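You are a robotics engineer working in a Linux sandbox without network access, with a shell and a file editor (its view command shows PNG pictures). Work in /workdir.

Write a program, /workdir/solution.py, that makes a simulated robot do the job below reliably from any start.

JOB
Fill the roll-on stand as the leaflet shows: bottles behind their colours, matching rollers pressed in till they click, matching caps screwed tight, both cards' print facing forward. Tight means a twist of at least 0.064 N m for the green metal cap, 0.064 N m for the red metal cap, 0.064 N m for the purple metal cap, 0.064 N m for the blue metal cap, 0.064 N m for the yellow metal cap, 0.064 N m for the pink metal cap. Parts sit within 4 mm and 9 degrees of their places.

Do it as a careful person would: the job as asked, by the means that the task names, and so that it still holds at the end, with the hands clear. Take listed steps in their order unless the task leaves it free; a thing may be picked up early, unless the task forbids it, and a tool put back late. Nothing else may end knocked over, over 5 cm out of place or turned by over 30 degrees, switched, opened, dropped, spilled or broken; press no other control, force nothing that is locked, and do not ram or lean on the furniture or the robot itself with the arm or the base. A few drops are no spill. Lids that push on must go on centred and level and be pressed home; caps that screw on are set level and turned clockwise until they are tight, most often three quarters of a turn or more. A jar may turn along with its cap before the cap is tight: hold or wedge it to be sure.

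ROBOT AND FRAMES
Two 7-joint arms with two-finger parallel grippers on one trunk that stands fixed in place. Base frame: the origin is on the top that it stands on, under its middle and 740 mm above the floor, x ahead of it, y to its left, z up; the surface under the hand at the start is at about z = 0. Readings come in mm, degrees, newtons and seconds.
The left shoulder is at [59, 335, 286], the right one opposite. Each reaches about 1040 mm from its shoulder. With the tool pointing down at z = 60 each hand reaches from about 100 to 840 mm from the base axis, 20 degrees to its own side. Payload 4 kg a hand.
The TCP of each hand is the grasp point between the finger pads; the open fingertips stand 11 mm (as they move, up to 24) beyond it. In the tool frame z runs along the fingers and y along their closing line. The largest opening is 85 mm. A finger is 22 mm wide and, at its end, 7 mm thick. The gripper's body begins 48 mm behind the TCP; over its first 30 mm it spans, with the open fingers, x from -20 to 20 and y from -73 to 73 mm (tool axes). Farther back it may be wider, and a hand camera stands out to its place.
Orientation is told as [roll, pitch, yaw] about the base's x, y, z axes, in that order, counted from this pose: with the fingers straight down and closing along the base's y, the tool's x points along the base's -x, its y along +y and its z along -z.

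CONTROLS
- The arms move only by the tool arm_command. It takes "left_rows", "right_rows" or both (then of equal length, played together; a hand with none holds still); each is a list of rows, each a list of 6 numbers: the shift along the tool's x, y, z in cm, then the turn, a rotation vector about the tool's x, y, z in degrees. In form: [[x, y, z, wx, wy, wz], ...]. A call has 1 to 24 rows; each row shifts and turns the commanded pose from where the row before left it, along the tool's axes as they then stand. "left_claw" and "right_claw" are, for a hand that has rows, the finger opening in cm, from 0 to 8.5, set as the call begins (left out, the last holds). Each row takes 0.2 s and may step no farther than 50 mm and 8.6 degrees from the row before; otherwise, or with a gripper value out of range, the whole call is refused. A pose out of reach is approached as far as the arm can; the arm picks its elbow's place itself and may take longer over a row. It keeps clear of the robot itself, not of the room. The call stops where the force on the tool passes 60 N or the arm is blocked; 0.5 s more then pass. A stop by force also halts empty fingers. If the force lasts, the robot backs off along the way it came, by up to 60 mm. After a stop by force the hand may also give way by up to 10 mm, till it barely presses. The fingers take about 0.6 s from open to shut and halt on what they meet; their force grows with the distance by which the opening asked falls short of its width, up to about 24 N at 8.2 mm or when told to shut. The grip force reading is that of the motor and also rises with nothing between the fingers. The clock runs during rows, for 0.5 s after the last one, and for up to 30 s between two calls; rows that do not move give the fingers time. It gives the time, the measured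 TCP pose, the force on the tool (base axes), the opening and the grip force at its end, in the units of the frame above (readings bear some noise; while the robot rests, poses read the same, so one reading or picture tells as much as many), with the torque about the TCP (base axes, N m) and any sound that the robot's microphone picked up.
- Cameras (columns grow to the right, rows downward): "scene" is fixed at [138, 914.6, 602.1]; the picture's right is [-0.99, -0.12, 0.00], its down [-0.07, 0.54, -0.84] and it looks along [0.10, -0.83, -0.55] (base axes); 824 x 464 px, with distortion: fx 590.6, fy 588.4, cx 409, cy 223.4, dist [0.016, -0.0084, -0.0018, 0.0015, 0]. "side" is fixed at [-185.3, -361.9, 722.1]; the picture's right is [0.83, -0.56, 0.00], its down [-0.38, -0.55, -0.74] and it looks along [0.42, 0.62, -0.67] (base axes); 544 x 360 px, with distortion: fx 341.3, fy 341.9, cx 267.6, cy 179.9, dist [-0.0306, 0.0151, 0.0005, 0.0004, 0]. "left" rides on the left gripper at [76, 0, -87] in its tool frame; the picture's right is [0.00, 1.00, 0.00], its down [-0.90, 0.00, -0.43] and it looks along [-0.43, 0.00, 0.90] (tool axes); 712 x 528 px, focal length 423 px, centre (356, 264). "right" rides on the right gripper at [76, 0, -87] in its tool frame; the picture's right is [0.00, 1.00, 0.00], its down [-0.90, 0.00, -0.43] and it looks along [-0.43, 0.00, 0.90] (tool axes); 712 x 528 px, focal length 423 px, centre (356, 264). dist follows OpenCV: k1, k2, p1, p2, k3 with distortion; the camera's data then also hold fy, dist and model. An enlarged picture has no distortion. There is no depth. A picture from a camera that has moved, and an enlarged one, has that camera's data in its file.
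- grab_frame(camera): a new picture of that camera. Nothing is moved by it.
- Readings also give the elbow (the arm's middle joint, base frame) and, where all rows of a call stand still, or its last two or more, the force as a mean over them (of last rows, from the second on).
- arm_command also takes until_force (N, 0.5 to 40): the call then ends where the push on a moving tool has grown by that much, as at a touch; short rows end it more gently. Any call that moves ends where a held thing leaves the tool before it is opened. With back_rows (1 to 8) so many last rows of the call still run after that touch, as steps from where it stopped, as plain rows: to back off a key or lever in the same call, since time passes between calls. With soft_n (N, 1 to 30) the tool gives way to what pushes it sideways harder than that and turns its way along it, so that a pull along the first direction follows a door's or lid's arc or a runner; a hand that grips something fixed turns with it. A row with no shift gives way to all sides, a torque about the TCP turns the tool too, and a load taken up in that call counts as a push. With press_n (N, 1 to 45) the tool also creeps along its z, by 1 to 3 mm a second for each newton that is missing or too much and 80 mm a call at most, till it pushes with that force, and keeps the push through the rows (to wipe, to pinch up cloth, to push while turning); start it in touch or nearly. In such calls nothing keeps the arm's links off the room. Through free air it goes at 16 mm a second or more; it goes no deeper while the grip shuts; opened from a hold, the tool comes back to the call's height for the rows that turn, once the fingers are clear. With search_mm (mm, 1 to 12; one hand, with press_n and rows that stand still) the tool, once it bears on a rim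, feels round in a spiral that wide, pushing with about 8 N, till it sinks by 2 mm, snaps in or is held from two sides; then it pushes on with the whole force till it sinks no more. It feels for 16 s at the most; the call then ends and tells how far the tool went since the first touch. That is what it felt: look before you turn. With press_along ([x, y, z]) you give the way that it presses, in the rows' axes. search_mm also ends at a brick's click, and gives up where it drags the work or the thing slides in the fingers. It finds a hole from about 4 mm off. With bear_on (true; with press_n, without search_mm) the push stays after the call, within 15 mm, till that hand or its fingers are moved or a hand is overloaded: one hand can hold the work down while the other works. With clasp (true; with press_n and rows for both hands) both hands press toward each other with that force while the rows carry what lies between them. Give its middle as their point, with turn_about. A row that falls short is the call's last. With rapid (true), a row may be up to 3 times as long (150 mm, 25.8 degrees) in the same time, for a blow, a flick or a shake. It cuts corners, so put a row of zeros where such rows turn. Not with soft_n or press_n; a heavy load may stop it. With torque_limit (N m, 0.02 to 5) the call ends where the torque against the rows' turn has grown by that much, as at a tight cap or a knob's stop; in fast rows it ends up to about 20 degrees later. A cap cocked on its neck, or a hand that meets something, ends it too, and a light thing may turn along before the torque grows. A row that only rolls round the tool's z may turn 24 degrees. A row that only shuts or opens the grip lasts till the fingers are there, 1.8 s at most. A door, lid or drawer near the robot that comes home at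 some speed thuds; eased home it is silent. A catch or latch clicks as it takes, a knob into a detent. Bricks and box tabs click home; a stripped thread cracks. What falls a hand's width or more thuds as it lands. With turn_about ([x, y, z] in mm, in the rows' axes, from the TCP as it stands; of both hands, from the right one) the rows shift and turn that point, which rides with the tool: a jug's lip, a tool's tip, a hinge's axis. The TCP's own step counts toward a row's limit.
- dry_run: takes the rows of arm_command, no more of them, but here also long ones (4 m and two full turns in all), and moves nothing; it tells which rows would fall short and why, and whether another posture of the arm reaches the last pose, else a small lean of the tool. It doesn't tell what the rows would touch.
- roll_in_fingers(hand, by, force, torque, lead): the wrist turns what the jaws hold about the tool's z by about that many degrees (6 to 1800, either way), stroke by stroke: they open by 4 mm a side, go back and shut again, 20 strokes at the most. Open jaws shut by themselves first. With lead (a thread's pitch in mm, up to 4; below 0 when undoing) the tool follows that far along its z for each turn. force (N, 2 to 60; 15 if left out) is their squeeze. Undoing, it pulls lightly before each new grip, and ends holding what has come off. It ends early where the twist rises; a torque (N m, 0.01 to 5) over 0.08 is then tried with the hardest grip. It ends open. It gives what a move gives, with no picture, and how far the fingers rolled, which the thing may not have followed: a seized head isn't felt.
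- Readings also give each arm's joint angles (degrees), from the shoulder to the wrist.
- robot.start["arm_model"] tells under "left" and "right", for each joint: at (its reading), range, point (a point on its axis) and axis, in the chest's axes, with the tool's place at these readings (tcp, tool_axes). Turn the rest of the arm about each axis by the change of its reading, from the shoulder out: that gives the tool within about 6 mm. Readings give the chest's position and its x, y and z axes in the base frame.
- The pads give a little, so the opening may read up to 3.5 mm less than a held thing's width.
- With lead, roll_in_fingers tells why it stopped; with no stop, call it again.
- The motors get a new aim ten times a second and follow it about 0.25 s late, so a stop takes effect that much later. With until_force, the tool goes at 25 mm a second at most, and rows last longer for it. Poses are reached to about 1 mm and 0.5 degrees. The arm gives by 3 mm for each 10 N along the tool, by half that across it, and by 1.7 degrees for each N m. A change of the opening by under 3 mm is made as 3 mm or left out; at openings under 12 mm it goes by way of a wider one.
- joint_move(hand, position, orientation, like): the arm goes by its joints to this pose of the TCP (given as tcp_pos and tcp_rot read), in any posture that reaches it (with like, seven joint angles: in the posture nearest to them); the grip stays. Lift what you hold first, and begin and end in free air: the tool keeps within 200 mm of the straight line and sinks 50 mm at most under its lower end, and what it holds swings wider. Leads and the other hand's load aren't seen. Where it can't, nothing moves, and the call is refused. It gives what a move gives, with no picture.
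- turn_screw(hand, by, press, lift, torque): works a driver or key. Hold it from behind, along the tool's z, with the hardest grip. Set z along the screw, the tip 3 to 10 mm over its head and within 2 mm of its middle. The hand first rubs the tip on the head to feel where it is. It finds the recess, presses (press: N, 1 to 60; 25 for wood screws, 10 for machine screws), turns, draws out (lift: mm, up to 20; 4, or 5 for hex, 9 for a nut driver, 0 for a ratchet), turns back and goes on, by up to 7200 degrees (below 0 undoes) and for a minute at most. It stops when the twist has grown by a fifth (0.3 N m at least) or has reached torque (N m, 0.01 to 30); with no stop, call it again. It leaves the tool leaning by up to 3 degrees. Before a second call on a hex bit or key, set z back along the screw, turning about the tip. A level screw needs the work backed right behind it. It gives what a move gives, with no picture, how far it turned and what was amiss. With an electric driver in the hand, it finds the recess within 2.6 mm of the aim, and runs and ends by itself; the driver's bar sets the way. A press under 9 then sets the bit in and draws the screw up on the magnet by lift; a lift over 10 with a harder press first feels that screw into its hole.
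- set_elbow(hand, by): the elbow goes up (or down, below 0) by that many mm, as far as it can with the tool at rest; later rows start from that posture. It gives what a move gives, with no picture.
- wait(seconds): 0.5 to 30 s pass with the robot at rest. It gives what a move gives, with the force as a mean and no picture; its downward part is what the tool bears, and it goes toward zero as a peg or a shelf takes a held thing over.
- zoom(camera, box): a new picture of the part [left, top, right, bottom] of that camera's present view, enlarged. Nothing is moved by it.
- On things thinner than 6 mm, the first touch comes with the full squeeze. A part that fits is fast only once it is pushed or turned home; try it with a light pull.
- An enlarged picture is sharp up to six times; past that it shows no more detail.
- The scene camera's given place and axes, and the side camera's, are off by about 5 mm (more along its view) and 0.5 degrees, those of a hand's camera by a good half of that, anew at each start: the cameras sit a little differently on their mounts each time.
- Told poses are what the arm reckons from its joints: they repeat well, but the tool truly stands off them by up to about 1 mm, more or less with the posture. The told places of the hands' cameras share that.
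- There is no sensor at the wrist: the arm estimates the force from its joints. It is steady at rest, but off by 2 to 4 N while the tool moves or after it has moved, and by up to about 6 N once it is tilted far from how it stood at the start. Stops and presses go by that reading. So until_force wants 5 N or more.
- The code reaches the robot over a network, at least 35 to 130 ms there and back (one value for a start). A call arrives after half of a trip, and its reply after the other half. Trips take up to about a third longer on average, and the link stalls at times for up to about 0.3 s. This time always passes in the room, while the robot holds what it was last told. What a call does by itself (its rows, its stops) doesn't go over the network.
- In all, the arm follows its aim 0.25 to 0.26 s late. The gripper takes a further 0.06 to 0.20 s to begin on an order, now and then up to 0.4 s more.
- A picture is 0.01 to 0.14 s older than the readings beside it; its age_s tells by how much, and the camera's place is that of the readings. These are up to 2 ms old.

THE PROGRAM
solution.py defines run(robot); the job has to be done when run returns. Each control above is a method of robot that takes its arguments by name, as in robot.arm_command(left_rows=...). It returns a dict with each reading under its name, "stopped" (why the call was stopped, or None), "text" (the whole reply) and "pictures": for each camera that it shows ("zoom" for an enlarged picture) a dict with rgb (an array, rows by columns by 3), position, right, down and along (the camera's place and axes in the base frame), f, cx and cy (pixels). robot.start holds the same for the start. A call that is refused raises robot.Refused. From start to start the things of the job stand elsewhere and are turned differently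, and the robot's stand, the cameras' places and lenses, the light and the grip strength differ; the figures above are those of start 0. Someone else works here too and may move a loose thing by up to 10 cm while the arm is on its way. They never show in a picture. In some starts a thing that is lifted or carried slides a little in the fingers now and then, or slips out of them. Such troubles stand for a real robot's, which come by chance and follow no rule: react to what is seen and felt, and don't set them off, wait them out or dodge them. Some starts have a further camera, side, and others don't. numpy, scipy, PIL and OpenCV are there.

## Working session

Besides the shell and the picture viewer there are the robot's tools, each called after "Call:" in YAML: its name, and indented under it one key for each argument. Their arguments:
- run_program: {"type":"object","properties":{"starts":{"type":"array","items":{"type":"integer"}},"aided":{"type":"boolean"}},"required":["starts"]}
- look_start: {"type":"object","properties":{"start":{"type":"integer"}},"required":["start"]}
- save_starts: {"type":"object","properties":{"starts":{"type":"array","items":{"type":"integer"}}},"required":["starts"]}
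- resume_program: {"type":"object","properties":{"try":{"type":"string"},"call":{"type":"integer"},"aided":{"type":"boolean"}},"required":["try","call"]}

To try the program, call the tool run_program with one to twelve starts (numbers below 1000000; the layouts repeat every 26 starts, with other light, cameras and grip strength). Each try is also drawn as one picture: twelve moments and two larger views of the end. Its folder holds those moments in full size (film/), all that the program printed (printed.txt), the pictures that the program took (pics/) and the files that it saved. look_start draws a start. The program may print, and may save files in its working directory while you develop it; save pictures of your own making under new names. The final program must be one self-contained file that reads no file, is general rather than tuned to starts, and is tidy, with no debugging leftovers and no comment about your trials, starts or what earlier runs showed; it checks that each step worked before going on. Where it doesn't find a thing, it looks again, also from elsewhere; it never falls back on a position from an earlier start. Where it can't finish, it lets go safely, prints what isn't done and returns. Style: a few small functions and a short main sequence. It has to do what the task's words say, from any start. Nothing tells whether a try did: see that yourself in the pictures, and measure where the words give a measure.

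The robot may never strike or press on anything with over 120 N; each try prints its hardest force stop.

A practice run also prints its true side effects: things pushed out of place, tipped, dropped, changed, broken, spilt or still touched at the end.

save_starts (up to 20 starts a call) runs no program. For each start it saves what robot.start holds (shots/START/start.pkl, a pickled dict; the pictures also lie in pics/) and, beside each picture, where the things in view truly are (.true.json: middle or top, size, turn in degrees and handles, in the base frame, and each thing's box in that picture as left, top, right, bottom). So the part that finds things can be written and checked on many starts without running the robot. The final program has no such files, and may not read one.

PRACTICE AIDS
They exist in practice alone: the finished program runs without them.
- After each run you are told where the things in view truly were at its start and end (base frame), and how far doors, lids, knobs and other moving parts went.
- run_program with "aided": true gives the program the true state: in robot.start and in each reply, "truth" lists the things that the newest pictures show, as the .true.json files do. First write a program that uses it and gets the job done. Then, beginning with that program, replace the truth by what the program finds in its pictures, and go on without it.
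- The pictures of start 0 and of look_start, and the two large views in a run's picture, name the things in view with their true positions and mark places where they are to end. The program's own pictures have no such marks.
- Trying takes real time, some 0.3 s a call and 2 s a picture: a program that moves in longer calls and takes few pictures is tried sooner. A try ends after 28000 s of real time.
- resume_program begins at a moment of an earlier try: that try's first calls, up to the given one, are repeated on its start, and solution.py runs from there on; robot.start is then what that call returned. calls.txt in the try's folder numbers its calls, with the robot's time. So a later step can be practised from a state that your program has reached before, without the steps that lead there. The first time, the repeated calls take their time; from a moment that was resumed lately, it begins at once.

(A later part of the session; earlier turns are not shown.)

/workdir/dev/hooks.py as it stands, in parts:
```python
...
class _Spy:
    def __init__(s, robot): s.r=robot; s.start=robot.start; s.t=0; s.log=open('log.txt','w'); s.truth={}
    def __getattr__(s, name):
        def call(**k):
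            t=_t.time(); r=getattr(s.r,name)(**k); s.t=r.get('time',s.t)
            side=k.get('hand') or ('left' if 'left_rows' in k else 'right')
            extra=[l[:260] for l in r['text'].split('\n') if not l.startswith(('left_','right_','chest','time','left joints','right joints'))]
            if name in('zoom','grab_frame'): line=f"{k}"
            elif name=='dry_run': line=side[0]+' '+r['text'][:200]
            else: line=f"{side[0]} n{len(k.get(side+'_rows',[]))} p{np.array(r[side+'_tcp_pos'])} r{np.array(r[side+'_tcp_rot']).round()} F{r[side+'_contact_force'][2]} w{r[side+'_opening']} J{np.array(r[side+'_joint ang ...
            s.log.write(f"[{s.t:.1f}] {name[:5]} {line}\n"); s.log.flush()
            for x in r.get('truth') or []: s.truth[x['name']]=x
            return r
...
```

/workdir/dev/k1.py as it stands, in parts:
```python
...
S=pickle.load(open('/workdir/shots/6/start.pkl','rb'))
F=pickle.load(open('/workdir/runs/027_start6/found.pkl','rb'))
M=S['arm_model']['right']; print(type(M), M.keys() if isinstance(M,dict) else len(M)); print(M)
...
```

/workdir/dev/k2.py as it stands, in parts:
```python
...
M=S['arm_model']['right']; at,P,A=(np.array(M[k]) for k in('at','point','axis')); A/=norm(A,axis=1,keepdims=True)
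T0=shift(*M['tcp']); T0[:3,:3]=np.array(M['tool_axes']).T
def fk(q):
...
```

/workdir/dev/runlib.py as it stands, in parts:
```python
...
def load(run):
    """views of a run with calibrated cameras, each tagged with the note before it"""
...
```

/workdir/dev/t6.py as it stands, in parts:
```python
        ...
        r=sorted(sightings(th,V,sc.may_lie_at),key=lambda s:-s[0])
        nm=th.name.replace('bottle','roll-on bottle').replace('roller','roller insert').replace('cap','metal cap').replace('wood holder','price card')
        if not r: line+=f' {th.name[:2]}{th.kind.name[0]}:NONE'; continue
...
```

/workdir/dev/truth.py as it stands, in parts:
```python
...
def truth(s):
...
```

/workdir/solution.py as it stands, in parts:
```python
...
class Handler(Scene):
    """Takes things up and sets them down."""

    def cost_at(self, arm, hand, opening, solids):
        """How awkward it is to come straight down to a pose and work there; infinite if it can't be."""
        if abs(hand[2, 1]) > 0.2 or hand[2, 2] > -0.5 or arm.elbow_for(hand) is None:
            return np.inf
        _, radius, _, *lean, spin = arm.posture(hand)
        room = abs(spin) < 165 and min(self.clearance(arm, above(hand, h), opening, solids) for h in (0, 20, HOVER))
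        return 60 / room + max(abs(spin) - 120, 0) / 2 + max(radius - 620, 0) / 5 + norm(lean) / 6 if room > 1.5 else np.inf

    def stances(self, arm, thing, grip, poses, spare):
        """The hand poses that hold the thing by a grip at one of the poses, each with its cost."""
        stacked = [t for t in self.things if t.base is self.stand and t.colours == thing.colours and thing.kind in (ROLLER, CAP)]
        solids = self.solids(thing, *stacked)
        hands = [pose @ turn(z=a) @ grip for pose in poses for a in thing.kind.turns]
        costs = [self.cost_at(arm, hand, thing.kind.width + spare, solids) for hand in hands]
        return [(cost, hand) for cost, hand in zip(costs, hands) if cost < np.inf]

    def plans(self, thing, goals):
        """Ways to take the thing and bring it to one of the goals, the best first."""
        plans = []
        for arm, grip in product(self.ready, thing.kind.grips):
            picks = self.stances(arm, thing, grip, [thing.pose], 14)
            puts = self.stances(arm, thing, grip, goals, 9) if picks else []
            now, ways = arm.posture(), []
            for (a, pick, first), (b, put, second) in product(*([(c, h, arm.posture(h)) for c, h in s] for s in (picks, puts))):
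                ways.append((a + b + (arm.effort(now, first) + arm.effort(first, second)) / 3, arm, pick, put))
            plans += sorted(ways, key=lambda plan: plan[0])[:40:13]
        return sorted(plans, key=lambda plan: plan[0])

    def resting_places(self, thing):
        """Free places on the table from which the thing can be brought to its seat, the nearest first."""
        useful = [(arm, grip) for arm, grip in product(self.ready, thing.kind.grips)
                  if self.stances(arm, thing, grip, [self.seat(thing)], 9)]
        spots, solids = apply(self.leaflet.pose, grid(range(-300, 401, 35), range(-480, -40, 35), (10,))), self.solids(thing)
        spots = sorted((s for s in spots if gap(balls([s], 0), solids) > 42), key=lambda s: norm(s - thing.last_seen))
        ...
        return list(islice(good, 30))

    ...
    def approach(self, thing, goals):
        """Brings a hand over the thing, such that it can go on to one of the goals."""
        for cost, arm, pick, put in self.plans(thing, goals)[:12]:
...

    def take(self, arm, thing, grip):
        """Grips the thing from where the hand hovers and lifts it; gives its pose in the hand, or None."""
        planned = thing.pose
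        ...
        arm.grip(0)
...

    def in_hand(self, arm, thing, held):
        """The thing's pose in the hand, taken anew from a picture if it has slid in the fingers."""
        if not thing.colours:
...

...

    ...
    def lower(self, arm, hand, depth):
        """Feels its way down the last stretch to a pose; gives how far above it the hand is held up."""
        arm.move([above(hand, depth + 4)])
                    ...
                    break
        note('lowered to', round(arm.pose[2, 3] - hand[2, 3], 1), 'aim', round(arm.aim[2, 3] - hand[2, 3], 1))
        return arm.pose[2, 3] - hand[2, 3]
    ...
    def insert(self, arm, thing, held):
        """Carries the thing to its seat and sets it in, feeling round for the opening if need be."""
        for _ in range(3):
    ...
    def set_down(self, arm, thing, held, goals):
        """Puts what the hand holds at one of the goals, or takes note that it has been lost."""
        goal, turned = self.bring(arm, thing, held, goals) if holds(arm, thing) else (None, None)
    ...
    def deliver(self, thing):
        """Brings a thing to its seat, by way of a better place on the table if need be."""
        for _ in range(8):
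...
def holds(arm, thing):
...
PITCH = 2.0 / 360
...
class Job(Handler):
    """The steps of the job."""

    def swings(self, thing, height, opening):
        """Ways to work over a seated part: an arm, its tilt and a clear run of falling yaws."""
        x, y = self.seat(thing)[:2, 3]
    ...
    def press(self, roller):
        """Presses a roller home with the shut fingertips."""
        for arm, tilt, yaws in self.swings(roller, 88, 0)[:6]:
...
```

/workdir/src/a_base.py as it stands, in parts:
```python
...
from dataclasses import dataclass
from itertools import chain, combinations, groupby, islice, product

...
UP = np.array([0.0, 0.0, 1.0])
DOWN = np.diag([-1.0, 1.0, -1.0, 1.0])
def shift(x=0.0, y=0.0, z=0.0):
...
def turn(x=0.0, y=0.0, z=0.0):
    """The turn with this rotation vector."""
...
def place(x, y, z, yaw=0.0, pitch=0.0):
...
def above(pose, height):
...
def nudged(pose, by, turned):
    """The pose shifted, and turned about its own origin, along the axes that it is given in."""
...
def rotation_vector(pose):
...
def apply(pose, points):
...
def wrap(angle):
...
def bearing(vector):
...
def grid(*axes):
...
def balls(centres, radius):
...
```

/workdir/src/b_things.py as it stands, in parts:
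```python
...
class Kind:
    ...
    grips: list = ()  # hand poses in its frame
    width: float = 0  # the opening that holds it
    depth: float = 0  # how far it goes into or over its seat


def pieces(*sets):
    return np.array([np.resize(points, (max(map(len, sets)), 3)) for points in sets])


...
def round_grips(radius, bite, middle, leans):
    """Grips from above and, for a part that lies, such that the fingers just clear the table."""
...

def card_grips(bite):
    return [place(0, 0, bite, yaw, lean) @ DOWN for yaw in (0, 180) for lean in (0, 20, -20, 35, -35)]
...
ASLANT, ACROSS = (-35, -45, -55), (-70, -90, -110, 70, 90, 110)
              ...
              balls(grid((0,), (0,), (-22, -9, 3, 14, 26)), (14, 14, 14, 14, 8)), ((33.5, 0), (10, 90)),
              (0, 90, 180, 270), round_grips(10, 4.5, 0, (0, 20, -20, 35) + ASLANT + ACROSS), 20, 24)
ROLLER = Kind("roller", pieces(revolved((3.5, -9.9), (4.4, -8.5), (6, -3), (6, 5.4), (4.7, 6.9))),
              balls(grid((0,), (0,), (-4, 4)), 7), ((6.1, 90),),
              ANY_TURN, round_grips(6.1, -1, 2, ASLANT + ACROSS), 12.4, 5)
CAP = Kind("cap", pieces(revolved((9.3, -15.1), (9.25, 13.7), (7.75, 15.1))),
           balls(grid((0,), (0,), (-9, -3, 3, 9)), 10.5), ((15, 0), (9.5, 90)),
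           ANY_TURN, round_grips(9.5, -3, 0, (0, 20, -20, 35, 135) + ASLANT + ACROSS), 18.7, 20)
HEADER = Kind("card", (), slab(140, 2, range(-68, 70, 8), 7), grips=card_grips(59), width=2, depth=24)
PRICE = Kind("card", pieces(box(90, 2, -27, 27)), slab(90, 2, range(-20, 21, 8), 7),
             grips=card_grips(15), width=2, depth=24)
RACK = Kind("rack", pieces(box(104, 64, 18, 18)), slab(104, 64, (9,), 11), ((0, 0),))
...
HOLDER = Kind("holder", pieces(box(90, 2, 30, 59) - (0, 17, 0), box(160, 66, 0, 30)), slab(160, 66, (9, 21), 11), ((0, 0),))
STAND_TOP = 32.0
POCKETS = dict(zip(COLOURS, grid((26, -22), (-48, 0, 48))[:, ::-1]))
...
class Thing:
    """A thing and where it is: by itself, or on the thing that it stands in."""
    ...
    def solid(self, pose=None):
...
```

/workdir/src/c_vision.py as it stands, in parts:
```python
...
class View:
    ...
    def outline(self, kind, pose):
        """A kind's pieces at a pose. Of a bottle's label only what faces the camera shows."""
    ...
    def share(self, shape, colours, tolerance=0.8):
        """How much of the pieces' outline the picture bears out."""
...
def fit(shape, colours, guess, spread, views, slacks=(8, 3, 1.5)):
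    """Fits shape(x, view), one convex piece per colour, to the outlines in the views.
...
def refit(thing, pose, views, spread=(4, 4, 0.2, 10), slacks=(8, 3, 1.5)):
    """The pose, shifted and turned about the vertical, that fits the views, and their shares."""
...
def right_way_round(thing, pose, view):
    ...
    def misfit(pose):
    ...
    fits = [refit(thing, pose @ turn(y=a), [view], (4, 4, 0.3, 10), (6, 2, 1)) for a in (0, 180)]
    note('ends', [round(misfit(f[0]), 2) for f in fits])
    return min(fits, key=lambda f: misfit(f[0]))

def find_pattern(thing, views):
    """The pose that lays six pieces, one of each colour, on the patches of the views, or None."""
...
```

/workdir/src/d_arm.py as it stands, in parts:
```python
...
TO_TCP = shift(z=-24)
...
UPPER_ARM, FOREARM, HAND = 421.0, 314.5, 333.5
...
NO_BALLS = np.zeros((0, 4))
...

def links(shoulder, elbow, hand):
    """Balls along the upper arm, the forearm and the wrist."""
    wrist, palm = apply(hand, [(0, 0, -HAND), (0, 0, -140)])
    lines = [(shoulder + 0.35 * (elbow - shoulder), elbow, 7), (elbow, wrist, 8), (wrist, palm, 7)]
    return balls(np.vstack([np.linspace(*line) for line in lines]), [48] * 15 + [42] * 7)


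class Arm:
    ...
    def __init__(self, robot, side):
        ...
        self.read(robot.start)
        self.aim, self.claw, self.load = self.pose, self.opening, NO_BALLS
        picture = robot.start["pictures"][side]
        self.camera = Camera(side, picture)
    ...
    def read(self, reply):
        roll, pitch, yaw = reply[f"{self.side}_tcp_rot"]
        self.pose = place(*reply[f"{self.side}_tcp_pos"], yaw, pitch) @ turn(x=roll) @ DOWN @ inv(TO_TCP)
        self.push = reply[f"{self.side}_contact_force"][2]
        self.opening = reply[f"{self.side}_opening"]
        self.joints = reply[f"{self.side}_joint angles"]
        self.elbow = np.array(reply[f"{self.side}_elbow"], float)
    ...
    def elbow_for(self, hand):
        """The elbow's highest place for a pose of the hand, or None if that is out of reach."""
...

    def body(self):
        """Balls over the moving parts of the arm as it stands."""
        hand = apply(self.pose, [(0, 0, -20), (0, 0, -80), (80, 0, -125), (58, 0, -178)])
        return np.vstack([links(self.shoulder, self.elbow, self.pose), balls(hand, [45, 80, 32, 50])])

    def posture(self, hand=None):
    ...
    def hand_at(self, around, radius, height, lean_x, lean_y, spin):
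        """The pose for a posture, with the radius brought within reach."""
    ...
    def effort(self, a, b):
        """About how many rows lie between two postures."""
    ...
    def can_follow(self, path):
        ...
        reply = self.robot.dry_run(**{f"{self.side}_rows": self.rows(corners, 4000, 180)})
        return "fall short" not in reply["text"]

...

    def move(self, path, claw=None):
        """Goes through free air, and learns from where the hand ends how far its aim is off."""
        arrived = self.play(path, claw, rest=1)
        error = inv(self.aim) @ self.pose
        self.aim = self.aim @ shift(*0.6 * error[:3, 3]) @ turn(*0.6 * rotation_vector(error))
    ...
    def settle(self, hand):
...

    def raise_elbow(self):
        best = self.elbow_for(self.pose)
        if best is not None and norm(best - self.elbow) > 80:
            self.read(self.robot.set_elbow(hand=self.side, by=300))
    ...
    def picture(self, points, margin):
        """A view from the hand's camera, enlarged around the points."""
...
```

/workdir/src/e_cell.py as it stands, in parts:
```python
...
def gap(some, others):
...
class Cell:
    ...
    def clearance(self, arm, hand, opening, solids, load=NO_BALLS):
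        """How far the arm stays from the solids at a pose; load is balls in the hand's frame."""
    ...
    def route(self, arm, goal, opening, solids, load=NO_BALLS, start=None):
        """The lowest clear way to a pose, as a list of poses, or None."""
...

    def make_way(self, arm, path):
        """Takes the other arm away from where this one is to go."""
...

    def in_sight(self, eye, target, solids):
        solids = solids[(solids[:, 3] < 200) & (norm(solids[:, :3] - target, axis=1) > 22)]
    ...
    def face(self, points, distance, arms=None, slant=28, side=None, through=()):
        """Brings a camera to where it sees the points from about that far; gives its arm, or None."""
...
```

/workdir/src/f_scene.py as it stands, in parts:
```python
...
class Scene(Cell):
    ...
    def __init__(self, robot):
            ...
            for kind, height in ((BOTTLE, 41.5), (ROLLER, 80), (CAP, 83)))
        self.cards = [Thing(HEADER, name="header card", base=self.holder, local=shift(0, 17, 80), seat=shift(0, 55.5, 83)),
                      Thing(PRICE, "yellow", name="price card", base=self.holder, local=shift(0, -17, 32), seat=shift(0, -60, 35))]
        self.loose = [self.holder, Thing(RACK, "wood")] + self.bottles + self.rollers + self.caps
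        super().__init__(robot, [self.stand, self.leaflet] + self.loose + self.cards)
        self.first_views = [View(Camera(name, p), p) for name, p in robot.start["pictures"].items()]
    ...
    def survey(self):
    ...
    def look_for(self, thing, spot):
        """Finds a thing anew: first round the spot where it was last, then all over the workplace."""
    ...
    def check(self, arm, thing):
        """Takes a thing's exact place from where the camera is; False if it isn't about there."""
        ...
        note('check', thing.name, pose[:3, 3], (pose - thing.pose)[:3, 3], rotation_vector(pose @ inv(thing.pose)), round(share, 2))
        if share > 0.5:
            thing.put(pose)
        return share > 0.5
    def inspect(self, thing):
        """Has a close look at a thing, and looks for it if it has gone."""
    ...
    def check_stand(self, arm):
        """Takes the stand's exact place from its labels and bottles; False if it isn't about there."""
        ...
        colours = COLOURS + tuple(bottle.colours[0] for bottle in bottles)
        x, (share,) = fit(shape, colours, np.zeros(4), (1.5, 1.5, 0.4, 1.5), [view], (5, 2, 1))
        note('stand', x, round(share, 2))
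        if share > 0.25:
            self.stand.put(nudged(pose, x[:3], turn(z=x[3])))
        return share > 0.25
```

```bash
cd /workdir && python3 - <<'E'
import re
def sub(f,a,b,n=1):
    s=open(f).read(); assert s.count(a)>=1,(f,a); open(f,'w').write(s.replace(a,b) if n==0 else s.replace(a,b,n))
B='src/b_things.py'
sub(B,'''    width: float = 0  # the opening that holds it
    depth: float = 0  # how far it goes into or over its seat
''','''    width: float = 0
    length: float = 0
    depth: float = 0  # how far it goes into or over its seat

    def opening(self, grip):
        return self.length if abs(grip[2, 1]) > 0.7 else self.width
''')
sub(B,'''def card_grips(bite):''','''def end_grips(radius):
    """Grips on both ends of a part that lies, with the corners of the fingertips."""
    return [turn(x=side) @ shift(corner * (11 - 0.6 * radius), 0, 0.55 * radius) for side in (90, -90) for corner in (1, -1)]


def card_grips(bite):''')
sub(B,'ASLANT + ACROSS), 20, 24)','ASLANT + ACROSS), 20, 67, 24)')
sub(B,'round_grips(6.1, -1, 2, ASLANT + ACROSS), 12.4, 5)','round_grips(6.1, -1, 2, ASLANT + ACROSS) + end_grips(6.1), 12.4, 20, 5)')
sub(B,'ASLANT + ACROSS), 18.7, 20)','ASLANT + ACROSS) + end_grips(9.5), 18.7, 30, 20)')

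D='src/d_arm.py'
sub(D,'''def links(shoulder, elbow, hand):
    """Balls along the upper arm, the forearm and the wrist."""
    wrist, palm = apply(hand, [(0, 0, -HAND), (0, 0, -140)])
    lines = [(shoulder + 0.35 * (elbow - shoulder), elbow, 7), (elbow, wrist, 8), (wrist, palm, 7)]
    return balls(np.vstack([np.linspace(*line) for line in lines]), [48] * 15 + [42] * 7)
''','''def links(shoulder, elbow, hand, play=45):
    """Balls along the upper arm, the forearm and the wrist, with play for the elbow to swing aside."""
    wrist, palm = apply(hand, [(0, 0, -HAND), (0, 0, -140)])
    lines = [((*shoulder, 50), (*elbow, 50 + play), 10), ((*elbow, 50 + play), (*wrist, 48), 8), ((*wrist, 42), (*palm, 42), 7)]
    return np.vstack([np.linspace(*line) for line in lines])[3:]
''')
sub(D,'''        self.aim, self.claw, self.load = self.pose, self.opening, NO_BALLS
''','''        self.aim, self.claw, self.load, self.width = self.pose, self.opening, NO_BALLS, 0.0
        self.model = {key: np.array(value) for key, value in robot.start["arm_model"][side].items()}
''')
sub(D,'''    def body(self):
        """Balls over the moving parts of the arm as it stands."""
        hand = apply(self.pose, [(0, 0, -20), (0, 0, -80), (80, 0, -125), (58, 0, -178)])
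        return np.vstack([links(self.shoulder, self.elbow, self.pose), balls(hand, [45, 80, 32, 50])])
''','''    def skeleton(self, joints):
        """A point on each joint's axis and the TCP, and the axes."""
        pose, points, axes = shift(z=self.shoulder[2]), [], []
        for point, axis, angle in zip(self.model["point"], self.model["axis"], joints - self.model["at"]):
            points.append(apply(pose, point))
            axes.append(pose[:3, :3] @ axis)
            pose = pose @ shift(*point) @ turn(*axis * angle) @ shift(*-point)
        return np.array(points + [apply(pose, self.model["tcp"])]), np.array(axes)

    def elbows_along(self, path):
        """Where the elbow goes on a path, given that the joints share each step with the least motion."""
        joints = np.array(self.joints, float)
        for a, b in pairwise(pose @ TO_TCP for pose in [self.aim] + path):
            for _ in range(2):
                points, axes = self.skeleton(joints)
                jacobian = np.c_[np.cross(axes, points[7] - points[:7]) * np.pi / 180, axes].T
                joints += np.linalg.pinv(jacobian) @ np.r_[(b - a)[:3, 3], rotation_vector(b @ inv(a))] / 2
            yield points[3]

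    def body(self, hand=None):
        """Balls over the moving parts of the arm, as it stands or with the hand at a pose."""
        hand, elbow, play = (self.pose, self.elbow, 0) if hand is None else (hand, self.elbow_for(hand), 45)
        gripper = balls(apply(hand, [(0, 0, -25), (0, 0, -88), (80, 0, -125), (58, 0, -178)]), [40, 80, 32, 50])
        return gripper if elbow is None else np.vstack([links(self.shoulder, elbow, hand, play), gripper])
''')
sub(D,'''    def move(self, path, claw=None):
        """Goes through free air, and learns from where the hand ends how far its aim is off."""
        arrived = self.play(path, claw, rest=1)
''','''    def holds(self):
        return abs(self.opening - self.width) < min(self.width - 0.9, 3)

    def roll(self, by, torque):
        """Turns a cap clockwise along its thread; gives whether the twist rose to the torque."""
        self.read(self.robot.roll_in_fingers(hand=self.side, by=by, force=24, torque=torque, lead=PITCH))
        self.aim, self.claw = self.pose, self.opening
        return "rose to the torque" in self.text

    def move(self, path, claw=None, **options):
        """Goes through free air, and learns from where the hand ends how far its aim is off."""
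        arrived = self.play(path, claw, rest=1, **options)
''')
sub(D,'''    def raise_elbow(self):
        best = self.elbow_for(self.pose)
        if best is not None and norm(best - self.elbow) > 80:''','''    def raise_elbow(self, beyond=70):
        best = self.elbow_for(self.pose)
        if best is not None and norm(best - self.elbow) > beyond:''')
sub('src/a_base.py','groupby, islice, product','groupby, islice, pairwise, product')
sub(B,'STAND_TOP = 32.0','STAND_TOP, PITCH = 32.0, 2.0')

C='src/e_cell.py'
s=open(C).read()
a=s.index('    def make_way'); b=s.index('    def in_sight')
s=s[:a]+'''    def other(self, arm):
        return self.arms[1 - self.arms.index(arm)]

    def make_way(self, arm, path):
        """Takes the other arm away from where this one is to go."""
        other, swept = self.other(arm), np.vstack([arm.body(pose) for pose in path[::-2]])
        room, now = gap(other.body(), swept), other.posture()
        if room > 30 or self.floor > 300:
            return
        options = []
        for around, radius in product(range(-30, 151, 20), (250, 450)):
            posture = np.array([around * other.sign, radius, 340, 0, 0, np.clip(now[5], -120, 120)])
            hand = other.hand_at(*posture)
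            gained = gap(other.body(hand), swept)
            options.append((min(gained, 100) - other.effort(now, posture) - radius / 20, gained, hand))
        for _, gained, hand in sorted(options, key=lambda option: -option[0]):
            if gained > min(room - 30, 30) and self.travel(other, hand, beside=arm.body()):
                return

    def follow(self, arm, path, claw=None):
        """Goes along a path, and lifts the elbow again before the tool's turning draws it far aside."""
        solids = np.vstack([self.solids(), self.other(arm).body()])
        while path:
            count = 0
            for pose, elbow in zip(path, arm.elbows_along(path)):
                planned = arm.elbow_for(pose)
                aside = 0 if planned is None else norm(elbow - planned)
                if aside > 170 or (aside > 50 and gap(links(arm.shoulder, elbow, pose, 0)[:15], solids) < 35):
                    break
                count += 1
            if not arm.move(path[:max(count, 1)], claw):
                return False
            path = path[max(count, 1):]
            arm.raise_elbow(25 if path else 70)
        return True

    def travel(self, arm, goal, claw=None, then=(), beside=None):
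        """Goes to a pose, if the arm can get there and go on through the poses in then.

        The other arm makes way, unless the room that it needs is given in beside.
        """
        solids = np.vstack([self.solids(), NO_BALLS if beside is None else beside])
        path = self.route(arm, goal, max(arm.claw, arm.opening) if claw is None else claw, solids, arm.load)
        if path is None:
            return False
        if beside is None:
            self.make_way(arm, path + list(then))
        return arm.can_follow(path + list(then)) and self.follow(arm, path, claw)

'''+s[b:]
open(C,'w').write(s)
E
cat > src/g_job.py <<'E'
# ---------------------------------------------------------------- picking and placing

HOVER = 45.0
HOPS = [(0, 0), (1, 0), (-1, 0), (0, 1), (0, -1), (2, 0), (-2, 0), (1, 1), (-1, -1), (1, -1), (-1, 1), (3, 0), (-3, 0)]


class Handler(Scene):
    """Takes things up and sets them down."""

    def cost_at(self, arm, hand, opening, solids):
        """How awkward it is to come straight down to a pose and work there; infinite if it can't be."""
        if abs(hand[2, 1]) > 0.2 or hand[2, 2] > -0.5 or arm.elbow_for(hand) is None:
            return np.inf
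        _, radius, _, *lean, spin = arm.posture(hand)
        room = abs(spin) < 165 and min(self.clearance(arm, above(hand, h), opening, solids) for h in (0, 20, HOVER))
        return 60 / room + max(abs(spin) - 120, 0) / 2 + max(radius - 620, 0) / 5 + norm(lean) / 6 if room > 1.5 else np.inf

    def stack(self, thing):
        """The thing and the parts of its colour in the stand."""
        return [thing] + [part for part in self.parts if part.base is self.stand and part.colours == thing.colours]

    def stances(self, arm, thing, grip, poses, spare):
        """The hand poses that hold the thing by a grip at one of the poses, each with its cost."""
        on_top = poses and poses[0][2, 3] > 70 and thing in self.parts
        solids = self.solids(*self.stack(thing)) if on_top else self.solids(thing)
        hands = [pose @ turn(z=a) @ grip for pose in poses for a in thing.kind.turns]
        costs = [self.cost_at(arm, hand, thing.kind.opening(grip) + spare, solids) for hand in hands]
        return [(cost, hand) for cost, hand in zip(costs, hands) if cost < np.inf]

    def plans(self, thing, goals):
        """Ways to take the thing and bring it to one of the goals, the best first."""
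        plans = []
        for arm, grip in product(self.ready, thing.kind.grips):
            picks = self.stances(arm, thing, grip, [thing.pose], 14)
            puts = self.stances(arm, thing, grip, goals, 9) if picks else []
            now, ways = arm.posture(), []
            for (a, pick, first), (b, put, second) in product(*([(c, h, arm.posture(h)) for c, h in s] for s in (picks, puts))):
                ways.append((a + b + (arm.effort(now, first) + arm.effort(first, second)) / 3, arm, pick, put))
            plans += sorted(ways, key=lambda plan: plan[0])[:40:13]
        return sorted(plans, key=lambda plan: plan[0])

    def resting_places(self, thing):
        """Free places on the table from which the thing can be brought to its seat, the nearest first."""
        useful = [(arm, grip) for arm, grip in product(self.ready, thing.kind.grips)
                  if self.stances(arm, thing, grip, [self.seat(thing)], 9)]
        spots, solids = apply(self.leaflet.pose, grid(range(-300, 401, 35), range(-480, -40, 35), (10,))), self.solids(thing)
        spots = sorted((s for s in spots if gap(balls([s], 0), solids) > 42), key=lambda s: norm(s - thing.last_seen))
        poses = (place(x, y, height, yaw, pitch) for x, y, _ in spots
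                 for (height, pitch), yaw in product(thing.kind.rests, range(0, 360, 45)) if pitch or not yaw)
        good = (p for p in poses if any(cost < 22 for arm, grip in useful for cost, _ in self.stances(arm, thing, grip, [p], 14)))
        return list(islice(good, 30))

    def seat(self, thing):
        return self.stand.pose @ thing.seat

    def approach(self, thing, goals):
        """Brings a hand over the thing, such that it can go on to one of the goals."""
        for cost, arm, pick, put in self.plans(thing, goals)[:12]:
            grip, hover = inv(thing.pose) @ pick, above(pick, HOVER)
            width = thing.kind.opening(grip)
            onward = self.route(arm, above(put, HOVER), width, self.solids(thing), thing.solid(inv(grip)), hover)
            if onward and self.travel(arm, hover, width + 14, [pick, hover] + onward + [put]):
                note('plan', thing.name, arm.side, round(cost), width, arm.posture(pick), arm.posture(put))
                return arm, grip
            note('no way', thing.name, arm.side, round(cost), bool(onward), arm.posture(pick), arm.posture(put))
        return None, None

    def take(self, arm, thing, grip):
        """Grips the thing from where the hand hovers and lifts it; gives its pose in the hand, or None."""
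        planned, arm.width = thing.pose, thing.kind.opening(grip)
        if not self.check(arm, thing.base or thing) or norm(rotation_vector(inv(planned) @ thing.pose)) > 25:
            return None
        pick = thing.pose @ grip
        if self.cost_at(arm, pick, arm.width + 11, self.solids(thing)) == np.inf:
            return None
        if arm.move([above(pick, HOVER), above(pick, 12)], until_force=10) and arm.move([pick], until_force=10):
            arm.settle(pick)
            error = inv(arm.pose) @ pick
            arm.grip(0)
            note('took', thing.name, error[:3, 3], rotation_vector(error), arm.opening)
            if arm.holds():
                held = shift(error[0, 3], 0, error[2, 3]) @ turn(y=rotation_vector(error)[1]) @ inv(grip)
                thing.put(None)
                arm.load = thing.solid(held)
                arm.move([above(pick, HOVER)])
                return held
            arm.grip(arm.width + 14)
        arm.move([above(pick, HOVER)])
        return None

    def in_hand(self, arm, thing, held):
        """The thing's pose in the hand, taken anew from a picture if it has slid in the fingers."""
        if not thing.colours:
            return held
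        view = arm.picture(apply(arm.pose @ held, thing.kind.pieces), 14)

        def slid(x):
            return nudged(held, (x[0], 0, x[1]), turn(y=x[2]))

        x, (share,) = fit(lambda x, view: view.outline(thing.kind, arm.pose @ slid(x)), thing.colours,
                          np.zeros(3), (2, 2, 4), [view])
        note('in hand', thing.name, x, round(share, 2), round(view.share(view.outline(thing.kind, arm.pose @ held), thing.colours), 2), true_in_hand(arm, thing, held))
        return slid(x) if share > 0.4 and norm(x / (1.2, 1.8, 3)) > 1 else held

    def bring(self, arm, thing, held, goals):
        """Carries the thing over one of the goals; gives that and the turn that it has there."""
        now = arm.posture()
        options = [(cost + arm.effort(now, arm.posture(hand)) / 3, hand, goal) for goal in goals
                   for cost, hand in self.stances(arm, thing, inv(held), [goal], 9)]
        for _, hand, goal in sorted(options, key=lambda option: option[0])[:8]:
            if not arm.holds():
                break
            if self.travel(arm, above(hand, max(thing.kind.depth + 14, 25)), then=[hand]):
                return goal, inv(goal) @ hand @ held
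        return None, None

    def lower(self, arm, hand, depth):
        """Feels its way down the last stretch to a pose; gives how far above it the hand is held up."""
        arm.move([above(hand, depth + 4)], until_force=10)
        arm.settle(above(hand, depth + 4))
        free = arm.pose[2, 3] - arm.aim[2, 3]
        for height in np.r_[depth - 0.5:depth - 5:-2, depth - 7.5:0:-3.5, -0.5:-9:-2]:
            if height < arm.aim[2, 3] - hand[2, 3] - 0.9:
                if not arm.play([above(hand, height)]) or arm.pose[2, 3] - arm.aim[2, 3] - free > 1.7:
                    break
        note('lowered to', round(arm.pose[2, 3] - hand[2, 3], 1), 'aim', round(arm.aim[2, 3] - hand[2, 3], 1))
        return arm.pose[2, 3] - hand[2, 3]

    def let_go(self, arm):
        arm.load = NO_BALLS
        arm.play([above(arm.aim, arm.pose[2, 3] - arm.aim[2, 3])], arm.width + 9, rest=2)
        arm.move([above(arm.aim, HOVER)])

    def insert(self, arm, thing, held):
        """Carries the thing to its seat and sets it in, feeling round for the opening if need be."""
        for _ in range(2):
            goal, turned = self.bring(arm, thing, held, [self.seat(thing)])
            if goal is None:
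                return False
            held = self.in_hand(arm, thing, held)
            if self.check_stand(arm):
                break
            if not self.look_for(self.stand, self.stand.last_seen):
                return False
        else:
            goal, turned = self.bring(arm, thing, held, [self.seat(thing)])
            if goal is None:
                return False
        hand = self.seat(thing) @ turned @ inv(held)
        across = np.cross(hand[:3, 1], UP)
        for x, y in HOPS:
            height = self.lower(arm, shift(*0.8 * (x * across + y * hand[:3, 1])) @ hand, thing.kind.depth)
            if not arm.holds():
                return False
            if height < (3 if thing.kind in (ROLLER, CAP) else 10):
                thing.put(self.seat(thing), self.stand)
                self.let_go(arm)
                if thing.colours:
                    view = arm.picture(thing.points(), 14)
                    pose, shares = refit(thing, thing.pose, [view], (1, 1, 1, 5))
                    note('seated', thing.name, (pose - thing.pose)[:3, 3], shares * 10)
                return True
            arm.move([above(arm.aim, hand[2, 3] + thing.kind.depth + 4 - arm.aim[2, 3])])
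        return False

    def set_down(self, arm, thing, held, goals):
        """Puts what the hand holds at one of the goals, or takes note that it has been lost."""
        goal, turned = self.bring(arm, thing, held, goals) if arm.holds() else (None, None)
        if goal is not None:
            self.lower(arm, goal @ turned @ inv(held), 3)
        else:
            note('LOST', thing.name, arm.opening, arm.pose[:3, 3])
        thing.last_seen = arm.pose[:3, 3]
        thing.put(goal)
        self.let_go(arm)

    def deliver(self, thing):
        """Brings a thing to its seat, by way of a better place on the table if need be."""
        for _ in range(8):
            if not self.inspect(thing.base or thing):
                return False
            goals = [self.seat(thing)]
            arm, grip = self.approach(thing, goals)
            direct = arm is not None
            if not direct:
                goals = self.resting_places(thing)
                arm, grip = self.approach(thing, goals)
            if arm is None:
                return False
            held = self.take(arm, thing, grip)
            if held is not None:
                if direct and self.insert(arm, thing, held):
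                    return True
                self.set_down(arm, thing, held, self.resting_places(thing) if direct else goals)
        return False


E
cat > src/h_steps.py <<'E'
# ---------------------------------------------------------------- pressing and screwing

# Spots on the stand's rim where a fingertip has room.
RIM = [*grid((-73, 73), (-54, 2, 60)), *grid((-24, 24), (-53, 62))]


class Job(Handler):
    """The steps of the job."""

    def over(self, part, height, yaw, tilt=0):
        return shift(*self.seat(part)[:2, 3], height) @ place(0, 0, 0, yaw, tilt) @ DOWN

    def swings(self, part, height, opening, tilts, span):
        """Ways to work over a seated part: an arm, its tilt and a clear run of falling yaws."""
        solids, found = self.solids(*self.stack(part)), []
        for arm, tilt in product(self.ready, tilts):
            yaws = bearing(arm.shoulder - self.seat(part)[:3, 3]) + np.arange(135, -136, -15)
            costs = [self.cost_at(arm, self.over(part, height, yaw, tilt), opening, solids) for yaw in yaws]
            for count in (span, span // 2 + 1):
                for i in range(0, len(yaws) - count + 1, 2):
                    way = arm.effort(arm.posture(), arm.posture(self.over(part, height, yaws[i + count // 2], tilt)))
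                    found.append((max(costs[i:i + count]) + way / 3 - 3 * count, arm, tilt, yaws[i:i + count]))
        return [way[1:] for way in sorted(found, key=lambda way: way[0]) if way[0] < np.inf]

    def press(self, roller):
        """Presses a roller home with the shut fingertips."""
        for arm, tilt, (yaw,) in self.swings(roller, 88, 0, (0, 15, -15), 1)[:16:2]:
            if self.travel(arm, self.over(roller, 115, yaw, tilt), 0, [self.over(roller, 80, yaw, tilt)]):
                if not self.check_stand(arm):
                    self.look_for(self.stand, self.stand.last_seen)
                    continue
                hand = self.over(roller, 96, yaw, tilt)
                arm.move([hand])
                arm.play([hand], rest=9, press_n=21, press_along=(-UP @ hand[:3, :3]).round(3).tolist())
                clicked, height = "snap" in arm.text, arm.pose[2, 3]
                note('pressed', roller.name, clicked, round(height, 1))
                arm.play([above(hand, 30)])
                arm.aim = arm.pose
                if clicked or abs(height - 88) < 1:
                    roller.put(above(roller.pose, -2), self.stand)
                    return True
        return False

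    def hold_stand(self, arm, cap, busy):
        """Bears down on the stand's rim with the shut fingertips, clear of the busy room."""
        solids, now, options = np.vstack([self.solids(self.stand), busy]), arm.posture(), []
        for spot, yaw, tilt in product(RIM, range(0, 360, 30), (35, 52, -35, -52)):
            hand = self.stand.pose @ place(*spot, STAND_TOP, yaw, tilt) @ shift(-11 * np.sign(tilt)) @ DOWN
            lever = norm(spot - cap.seat[:2, 3])
            if lever > 55:
                options.append((self.cost_at(arm, hand, 0, solids) + arm.effort(now, arm.posture(hand)) / 3 - lever / 20, hand))
        for cost, hand in sorted(options, key=lambda option: option[0])[:24:3]:
            if cost < np.inf and self.travel(arm, above(hand, 30), 0, [hand], busy):
                arm.move([above(hand, 5)])
                arm.play([above(hand, 5)], rest=9, press_n=16, bear_on=True, press_along=(-UP @ hand[:3, :3]).round(3).tolist())
                note('hold', arm.side, round(cost), arm.posture(hand), (inv(self.stand.pose) @ hand)[:3, 3], (arm.pose - hand)[:3, 3], arm.push)
                return True
        return False

    def tighten(self, arm, cap, yaws):
        """Turns a cap stroke by stroke until the twist holds out twice running, then a little more."""
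        span, turned, stops = yaws[0] - yaws[-1], 0, 0
        while turned < 1400:
            height = 82 - PITCH * min(turned, 720) / 360
            now = yaws[0] + wrap(bearing(-arm.aim[:3, 0]) - yaws[0] + 90) - 90
            arm.move([self.over(cap, height, yaw) for yaw in np.linspace(now, yaws[0], 2 + int(abs(yaws[0] - now) / 20))])
            arm.settle(self.over(cap, height, yaws[0]))
            if stops == 2:
                arm.roll(40, 1.0)
                note('forced', true_turn(arm, cap))
                return True
            stops = stops + 1 if arm.roll(span, 0.1) else 0
            turned += span
            note('rolled', turned, stops, true_turn(arm, cap))
        return False

    def screw(self, cap):
        """Screws a cap tight with one hand while the other holds the stand."""
        for arm, _, yaws in self.swings(cap, 80, 30, (0,), 9)[:24:3]:
            stroke, helper = [self.over(cap, 80, yaw) for yaw in yaws], self.other(arm)
            if not self.travel(arm, above(stroke[len(stroke) // 2], 35), 28, stroke[::-1] + stroke):
                continue
            arm.raise_elbow(25)
            if not self.check_stand(arm):
                self.look_for(self.stand, self.stand.last_seen)
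            elif self.hold_stand(helper, cap, np.vstack([arm.body(hand) for hand in stroke[::2]] + [arm.body()])):
                note('screw', cap.name, arm.side, len(yaws))
                tight = arm.can_follow(stroke[::-1] + stroke) and self.check_stand(arm) and self.tighten(arm, cap, yaws)
                arm.move([above(arm.aim, HOVER)])
                helper.play([above(helper.aim, 40)])
                helper.aim = helper.pose
                if tight:
                    cap.put(above(cap.pose, -4), self.stand)
                    return True
        return False


E
python3 - <<'E'
def sub(f,a,b):
    s=open(f).read(); assert a in s,(f,a); open(f,'w').write(s.replace(a,b,1))
F='/workdir/src/f_scene.py'
sub(F,'''        self.loose = [self.holder, Thing(RACK, "wood")] + self.bottles + self.rollers + self.caps
''','''        self.parts = self.bottles + self.rollers + self.caps
        self.loose = [self.holder, Thing(RACK, "wood")] + self.parts
''')
sub(F,'(1.5, 1.5, 0.4, 1.5), [view], (5, 2, 1))','(1.5, 1.5, 0.12, 1.5), [view], (5, 2, 1))')
sub(F,'''        if share > 0.25:
            self.stand.put(nudged(pose, x[:3], turn(z=x[3])))
        return share > 0.25''','''        if share > 0.2:
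            self.stand.put(nudged(pose, x[:3] * (1, 1, 0), turn(z=x[3])))
        return share > 0.2''')
sub(F,'''        if share > 0.5:
            thing.put(pose)''','''        if share > 0.5:
            thing.put(above(pose, thing.pose[2, 3] - pose[2, 3]))''')
sub('/workdir/src/c_vision.py',"    note('ends', [round(misfit(f[0]), 2) for f in fits])\n","")
E
cat > dev/s3.py <<'E'
def run(robot):
    job=Job(robot)
    try:
        if not job.survey(): return
        save(job,'found.pkl')
        whole(job)
    except Exception:
        import traceback; print(traceback.format_exc()[-900:])

def whole(job):
    bad=[]
    def do(step,t):
        note('=====',step.__name__,t.name); save(job)
        if t.colours and any(t.colours[0] in b for b in bad) and t.kind is not PRICE: return
        if not step(t): bad.append(step.__name__+' '+t.name)
    for t in job.bottles+job.rollers:
        if t.base is not job.stand: do(job.deliver,t)
    for t in job.rollers:
        if t.pose is None or t.pose[2,3]>79: do(job.press,t)
    for t in job.caps:
        if t.base is not job.stand: do(job.deliver,t)
    for t in job.caps:
        if t.pose is None or t.pose[2,3]>81: do(job.screw,t)
    for t in job.cards:
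        if t.base is not job.stand: do(job.deliver,t)
    print('bad',bad)
    a=job.face(job.stand.points(),330,slant=45,side=bearing(-job.stand.pose[:3,1]),through=job.things)
    if a: a.picture(job.stand.points(),70)


E
python3 - <<'E'
f='/workdir/dev/hooks.py'; s=open(f).read()
s=s.replace("s.t=0; s.log","s.t=0; s.n=0; s.log").replace("            side=k.get","            s.n+=1; side=k.get")
s=s.replace("'left joints','right joints'))]","'left joints','right joints','hardest','stops so','right hand out of reach, app','left hand out of reach, app'))]")
s+='''
def save(job,f=None):
    st=dict(poses={t.name:t.pose for t in job.things},off={a.side:a.camera.offset for a in job.arms},slip={a.side:a.slip for a in job.arms},
        things={t.name:(t.base and t.base.name,t.local,t.last_seen) for t in job.things},gains={a.side:a.camera.gains for a in job.arms},
        aim={a.side:(a.aim,a.claw) for a in job.arms},ready=[a.side for a in job.ready])
    _pk.dump(st,open(f or f'state{SPY.n}.pkl','wb')); note('call',SPY.n)
def _true(thing):
    n=thing.name.replace('bottle','roll-on bottle').replace('roller','roller insert').replace('cap','metal cap')
    return SPY.truth.get(n)
def true_in_hand(arm,thing,held):
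    t=_true(thing)
    return t and ('true',apply(inv(arm.pose),t['centre'])-held[:3,3],t['tilt'])
def true_turn(arm,cap):
    if not SPY.truth or cap.colours[0] not in('green','red'): return ''
    arm.picture(apply(arm.pose,[(0,0,0)]),60); c=_true(cap); b=SPY.truth[cap.colours[0]+' roll-on bottle']
    return c and (c['centre'][2],wrap(c['yaw']-b['yaw']),b['yaw'],SPY.truth['roll-on stand']['yaw'])
'''
open(f,'w').write(s)
E
./build.sh dev/s3.py
cat > dev/mock.py <<'E'
"""offline planner test: kinematics only"""
from lib import *
import lib,pickle,time,re
LOG=[]
def note(*a): LOG.append(' '.join(map(str,a)))
lib.note=note; lib.true_in_hand=lambda *a:''; lib.true_turn=lambda *a:''; lib.save=lambda *a:None
exec(open('/workdir/dev/s3.py').read(),lib.__dict__)
class Mock:
    def __init__(s,n):
        s.start=pickle.load(open(f'/workdir/shots/{n}/start.pkl','rb')); s.t=0; s.worst=999; s.rolls=0; s.raises=0
    def bind(s,job):
        s.job=job; s.A={a.side:a for a in job.arms}; s.q={k:np.array(a.joints,float) for k,a in s.A.items()}; s.P={k:a.pose@TO_TCP for k,a in s.A.items()}; s.w={k:85 for k in s.A}
    def fk(s,k,q):
        m=s.A[k].model; T=shift(z=286)
        for p,ax,an in zip(m['point'],m['axis'],q-m['at']): T=T@shift(*p)@turn(*ax/norm(ax)*an)@shift(*-p)
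        T0=shift(*m['tcp']); T0[:3,:3]=m['tool_axes'].T; return T@T0
    def ik(s,k,q,G,null=None):
        for _ in range(3):
            C=s.fk(k,q); pts,ax=s.A[k].skeleton(q); J=np.c_[np.cross(ax,pts[7]-pts[:7])*np.pi/180,ax].T
            q=q+np.linalg.pinv(J)@np.r_[(G-C)[:3,3],rotation_vector(G@inv(C))]
        return q
    def sim(s,k,rows,real):
        q,P=s.q[k],s.P[k]; ok=True; R=s.A[k].model['range']
        for r in rows:
            r=np.array(r); n=int(max(norm(r[:3])/5,norm(r[3:])/9))+1; P0=P
            for i in range(1,n+1):
                P=P0@shift(*r[:3]*10*i/n)@turn(*r[3:]*i/n); q=s.ik(k,q,P)
                if (q<R[:,0]).any() or (q>R[:,1]).any(): ok=False; s.why=q.round()
                if real:
                    L=links(s.A[k].shoulder,s.A[k].skeleton(q)[0][3],P@inv(TO_TCP),0)
                    o=s.job.other(s.A[k]); g=min(gap(L[:15],s.job.leaflet.solid()) if s.job.leaflet.pose is not None else 999,gap(L,o.body())+20)
                    if g<10: note('CLOSE',k,round(g),round(gap(L,o.body())),q.round())
                    s.worst=min(s.worst,g)
        if real:
            s.q[k],s.P[k]=q,P; s.t+=.2*len(rows)+.6
            if not ok: note('LIMIT',k,s.why)
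        return ok
    def reply(s,text=''):
        r=dict(text=text,stopped=None,time=s.t)
        for k in s.A:
            M=s.P[k]@inv(DOWN); r[k+'_tcp_pos']=M[:3,3]
            r[k+'_tcp_rot']=np.degrees([np.arctan2(M[2,1],M[2,2]),-np.arcsin(M[2,0]),np.arctan2(M[1,0],M[0,0])])
            r[k+'_contact_force']=[0,0,0]; r[k+'_opening']=s.w[k]; r[k+'_joint angles']=s.q[k]; r[k+'_elbow']=s.A[k].skeleton(s.q[k])[0][3]
        return r
    def arm_command(s,**a):
        k='left' if 'left_rows' in a else 'right'; s.sim(k,a[k+'_rows'],1)
        if k+'_claw' in a: s.w[k]=a[k+'_claw']*10 or s.A[k].width
        return s.reply('snap')
    def dry_run(s,**a):
        k='left' if 'left_rows' in a else 'right'; ok=s.sim(k,a[k+'_rows'],0)
        if not ok: note('dry',s.why)
        return dict(text='' if ok else 'fall short')
    def set_elbow(s,hand,by):
        q=s.q[hand]; s.t+=1.8; s.raises+=1
        for _ in range(80):
            pts,ax=s.A[hand].skeleton(q); n=np.linalg.svd(np.c_[np.cross(ax,pts[7]-pts[:7])*np.pi/180,ax].T)[2][-1]*3
            c=max((q+n,q-n),key=lambda c:s.A[hand].skeleton(c)[0][3,2]); R=s.A[hand].model['range']
            if s.A[hand].skeleton(c)[0][3,2]<=pts[3,2]+.02 or (c<R[:,0]).any() or (c>R[:,1]).any(): break
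            q=s.ik(hand,c,s.P[hand])
        s.q[hand]=q; return s.reply()
    def roll_in_fingers(s,hand,by,**k):
        s.sim(hand,[[0,0,0,0,0,by]],1); s.t+=5; return s.reply('rose to the torque')
def setup(n,seed=0):
    R=Mock(n); job=Job(R); R.bind(job); rng=np.random.default_rng(seed+n)
    fs=sorted(f for f in glob.glob(f'/workdir/runs/*_start*/found.pkl') if int(re.search(r'start(\d+)',f)[1])%26==n and f>'/workdir/runs/027')
    if fs:
        F=pickle.load(open(fs[-1],'rb'))['poses']
        for t in [job.stand,job.leaflet]+job.loose: t.put(F[t.name])
    else:
        T=truth(n); job.leaflet.put(find_pattern(job.leaflet,job.first_views)); job.stand.put(find_pattern(job.stand,job.first_views))
        h=T['header card']; job.holder.put(place(*h['centre'][:2],0,h['yaw'])@shift(0,-17,0))
        for t in job.parts:
            x=T.get(t.name.replace('bottle','roll-on bottle').replace('roller','roller insert').replace('cap','metal cap'))
            if x: t.put(place(*x['centre'][:2],t.kind.rests[-1][0],x['yaw']-90,90) if x['tilt']>45 else place(*x['centre'][:2],t.kind.rests[0][0],x['yaw']))
        for t in job.parts:
            while t.pose is None:
                p=apply(job.leaflet.pose,(rng.uniform(-250,350),rng.uniform(-380,-40),10))
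                if gap(balls([p],0),job.solids())>28: h,pitch=t.kind.rests[rng.integers(len(t.kind.rests))]; t.put(place(*p[:2],h,rng.uniform(0,360),pitch))
    job.check=lambda *a:True; job.check_stand=lambda *a:True; job.in_hand=lambda a,t,h:h
    job.lower=lambda arm,hand,d:(arm.move([hand]),0)[1]
    for a in job.arms: a.picture=lambda *a:None; a.move([above(a.pose,max(345-a.pose[2,3],0))]); a.raise_elbow()
    lib.refit=lambda t,p,*a:(p,np.ones(1))
    return R,job
if __name__=='__main__':
    import io,contextlib
    for n in map(int,sys.argv[1:]):
        LOG.clear(); t=time.time(); lib.refit=refit; R,job=setup(n); b=io.StringIO()
        with contextlib.redirect_stdout(b): lib.whole(job)
        c=lambda w:sum(l.startswith(w) for l in LOG)
        print(n,b.getvalue().strip(),'t',round(R.t),'worst',round(R.worst),'plans',c('plan'),'noway',c('no way'),'dry',c('dry'),'limit',c('LIMIT'),'raises',R.raises,'cpu',round(time.time()-t),flush=True)
        open(f'/tmp/mock{n}.log','w').write('\n'.join(LOG))
E
cd dev; (OMP_NUM_THREADS=1 python3 mock.py 0 2>&1 | tail -5) & (OMP_NUM_THREADS=1 python3 mock.py 6 2>&1 | tail -5); wait
```

```text
                 ~~~~~~~~~^^^^^^^^^^^^^^^^^^^^^^^^^^^^^^^^^^^^^^
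  File "/workdir/src/d_arm.py", line 180, in zoom
    picture = self.robot.zoom(camera=self.side, box=np.rint([*low, *high]).astype(int).tolist())["pictures"]["zoom"]
              ^^^^^^^^^^^^^^^
AttributeError: 'Mock' object has no attribute 'zoom'
0 bad ['deliver red roller', 'deliver purple roller', 'deliver green cap', 'deliver yellow cap', 'screw blue cap'] t 628 worst 42 plans 25 noway 227 dry 0 limit 0 raises 48 cpu 244
```

```bash
cd /workdir/dev; grep -v '=====' /tmp/mock0.log | awk '/no way/{c++; if(c%14!=1) next} {print}' | cut -c1-140 | head -40
```

```text
plan green bottle right 24 20 [ 55.7 681.4  38.2   0.   -0.  114.1] [ 65.2 624.2  46.6   0.   -0.  119.9]
took green bottle [ 0.  0. -0.] [0. 0. 0.] 20
seated green bottle [0. 0. 0.] [10.]
no way red bottle left 42 False [ 11.2 319.1  37.9   0.6  35.  -12.2] [-15.2 473.3  46.5  -3.1  34.9  20.3]
plan red bottle left 51 20 [ 15.  243.9  38.    0.3  20.  -16. ] [-19.  401.6  46.6  -1.8  19.9  24.2]
took red bottle [ 0.  0. -0.] [0. 0. 0.] 20
seated red bottle [0. 0. 0.] [10.]
plan purple bottle right 31 20 [ 69.8 646.7  38.   18.5   7.7  42.7] [ 51.9 454.4  46.6  19.9   1.8  43.3]
took purple bottle [ 0.  0. -0.] [0. 0. 0.] 20
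seated purple bottle [0. 0. 0.] [10.]
plan blue bottle right 39 20 [ 76.9 687.2  38.1  19.8   2.5  20.4] [ 79.7 561.2  46.6   1.8 -19.9 -74.5]
took blue bottle [ 0. -0.  0.] [0. 0. 0.] 20
seated blue bottle [0. 0. 0.] [10.]
plan yellow bottle right 26 20 [  73.2  572.2   38.1   10.3   17.1 -104.2] [ 57.7 620.9  46.6  -1.8  19.9 -52.5]
took yellow bottle [ 0. -0. -0.] [0. 0. 0.] 20
seated yellow bottle [0. 0. 0.] [10.]
plan pink bottle right 40 20 [ 71.4 681.8  38.3  20.    1.2  22.2] [ 76.6 469.3  46.6   1.8 -19.9 -71.4]
took pink bottle [ 0. -0. -0.] [0. 0. 0.] 20
seated pink bottle [0. 0. 0.] [10.]
plan green roller right 50 20 [ 68.1 712.3   3.   -0.   -0.  -18.2] [ 58.6 672.9   2.7  -0.   -0.  -13.6]
took green roller [ 0.  0. -0.] [0. 0. 0.] 20
plan green roller right 44 12.4 [ 42.4 662.    7.5  24.7  24.7  92.6] [ 39.6 613.2  77.6  35.2  42.2 -79.4]
took green roller [-0.  0.  0.] [0. 0. 0.] 12.4
seated green roller [0. 0. 0.] [10.]
no way red roller left 23 True [-53.6 565.7   2.8  -0.   -0.   97.2] [-52.8 592.1   2.7  -0.   -0.   97.8]
no way purple roller right 27 False [ 76.8 535.5   2.9   0.   -0.  119.9] [ 82.2 527.5   2.7  -0.   -0.    7.8]
plan blue roller right 53 12.4 [ 93.4 497.8   7.7  17.1 -30.5 -64.2] [ 42.2 502.5  77.6  45.   31.7 -97.1]
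took blue roller [0. 0. 0.] [0. 0. 0.] 12.4
seated blue roller [0. 0. 0.] [10.]
no way yellow roller left 80 False [ -57.8  634.3    9.     8.1   44.3 -132.5] [ 19.1 274.2  76.7 -44.3   7.7  61. ]
plan yellow roller left 32 20 [-73.5 436.1   4.8 -14.8   2.7 -26.8] [-73.5 512.9   2.7  -0.    0.  -61.5]
took yellow roller [-0. -0.  0.] [0. 0. 0.] 20
plan yellow roller left 38 12.4 [ -54.3  596.1    9.     0.    45.  -125.7] [-50.9 476.3  76.7  42.2  15.5 -19. ]
took yellow roller [-0.  0. -0.] [0. 0. 0.] 12.4
seated yellow roller [0. 0. 0.] [10.]
no way pink roller right 45 False [ 56.3 500.3   9.1   2.   45.  121.1] [ 91.4 507.7  76.7  -7.7 -44.3  78.7]
plan pink roller right 58 12.4 [ 52.8 520.6  10.3   2.5  54.9 124.6] [  44.3  405.3   76.7   32.9   12.1 -114.2]
took pink roller [-0. -0. -0.] [0. 0. 0.] 12.4
seated pink roller [0. 0. 0.] [10.]
pressed green roller True 96.0
```

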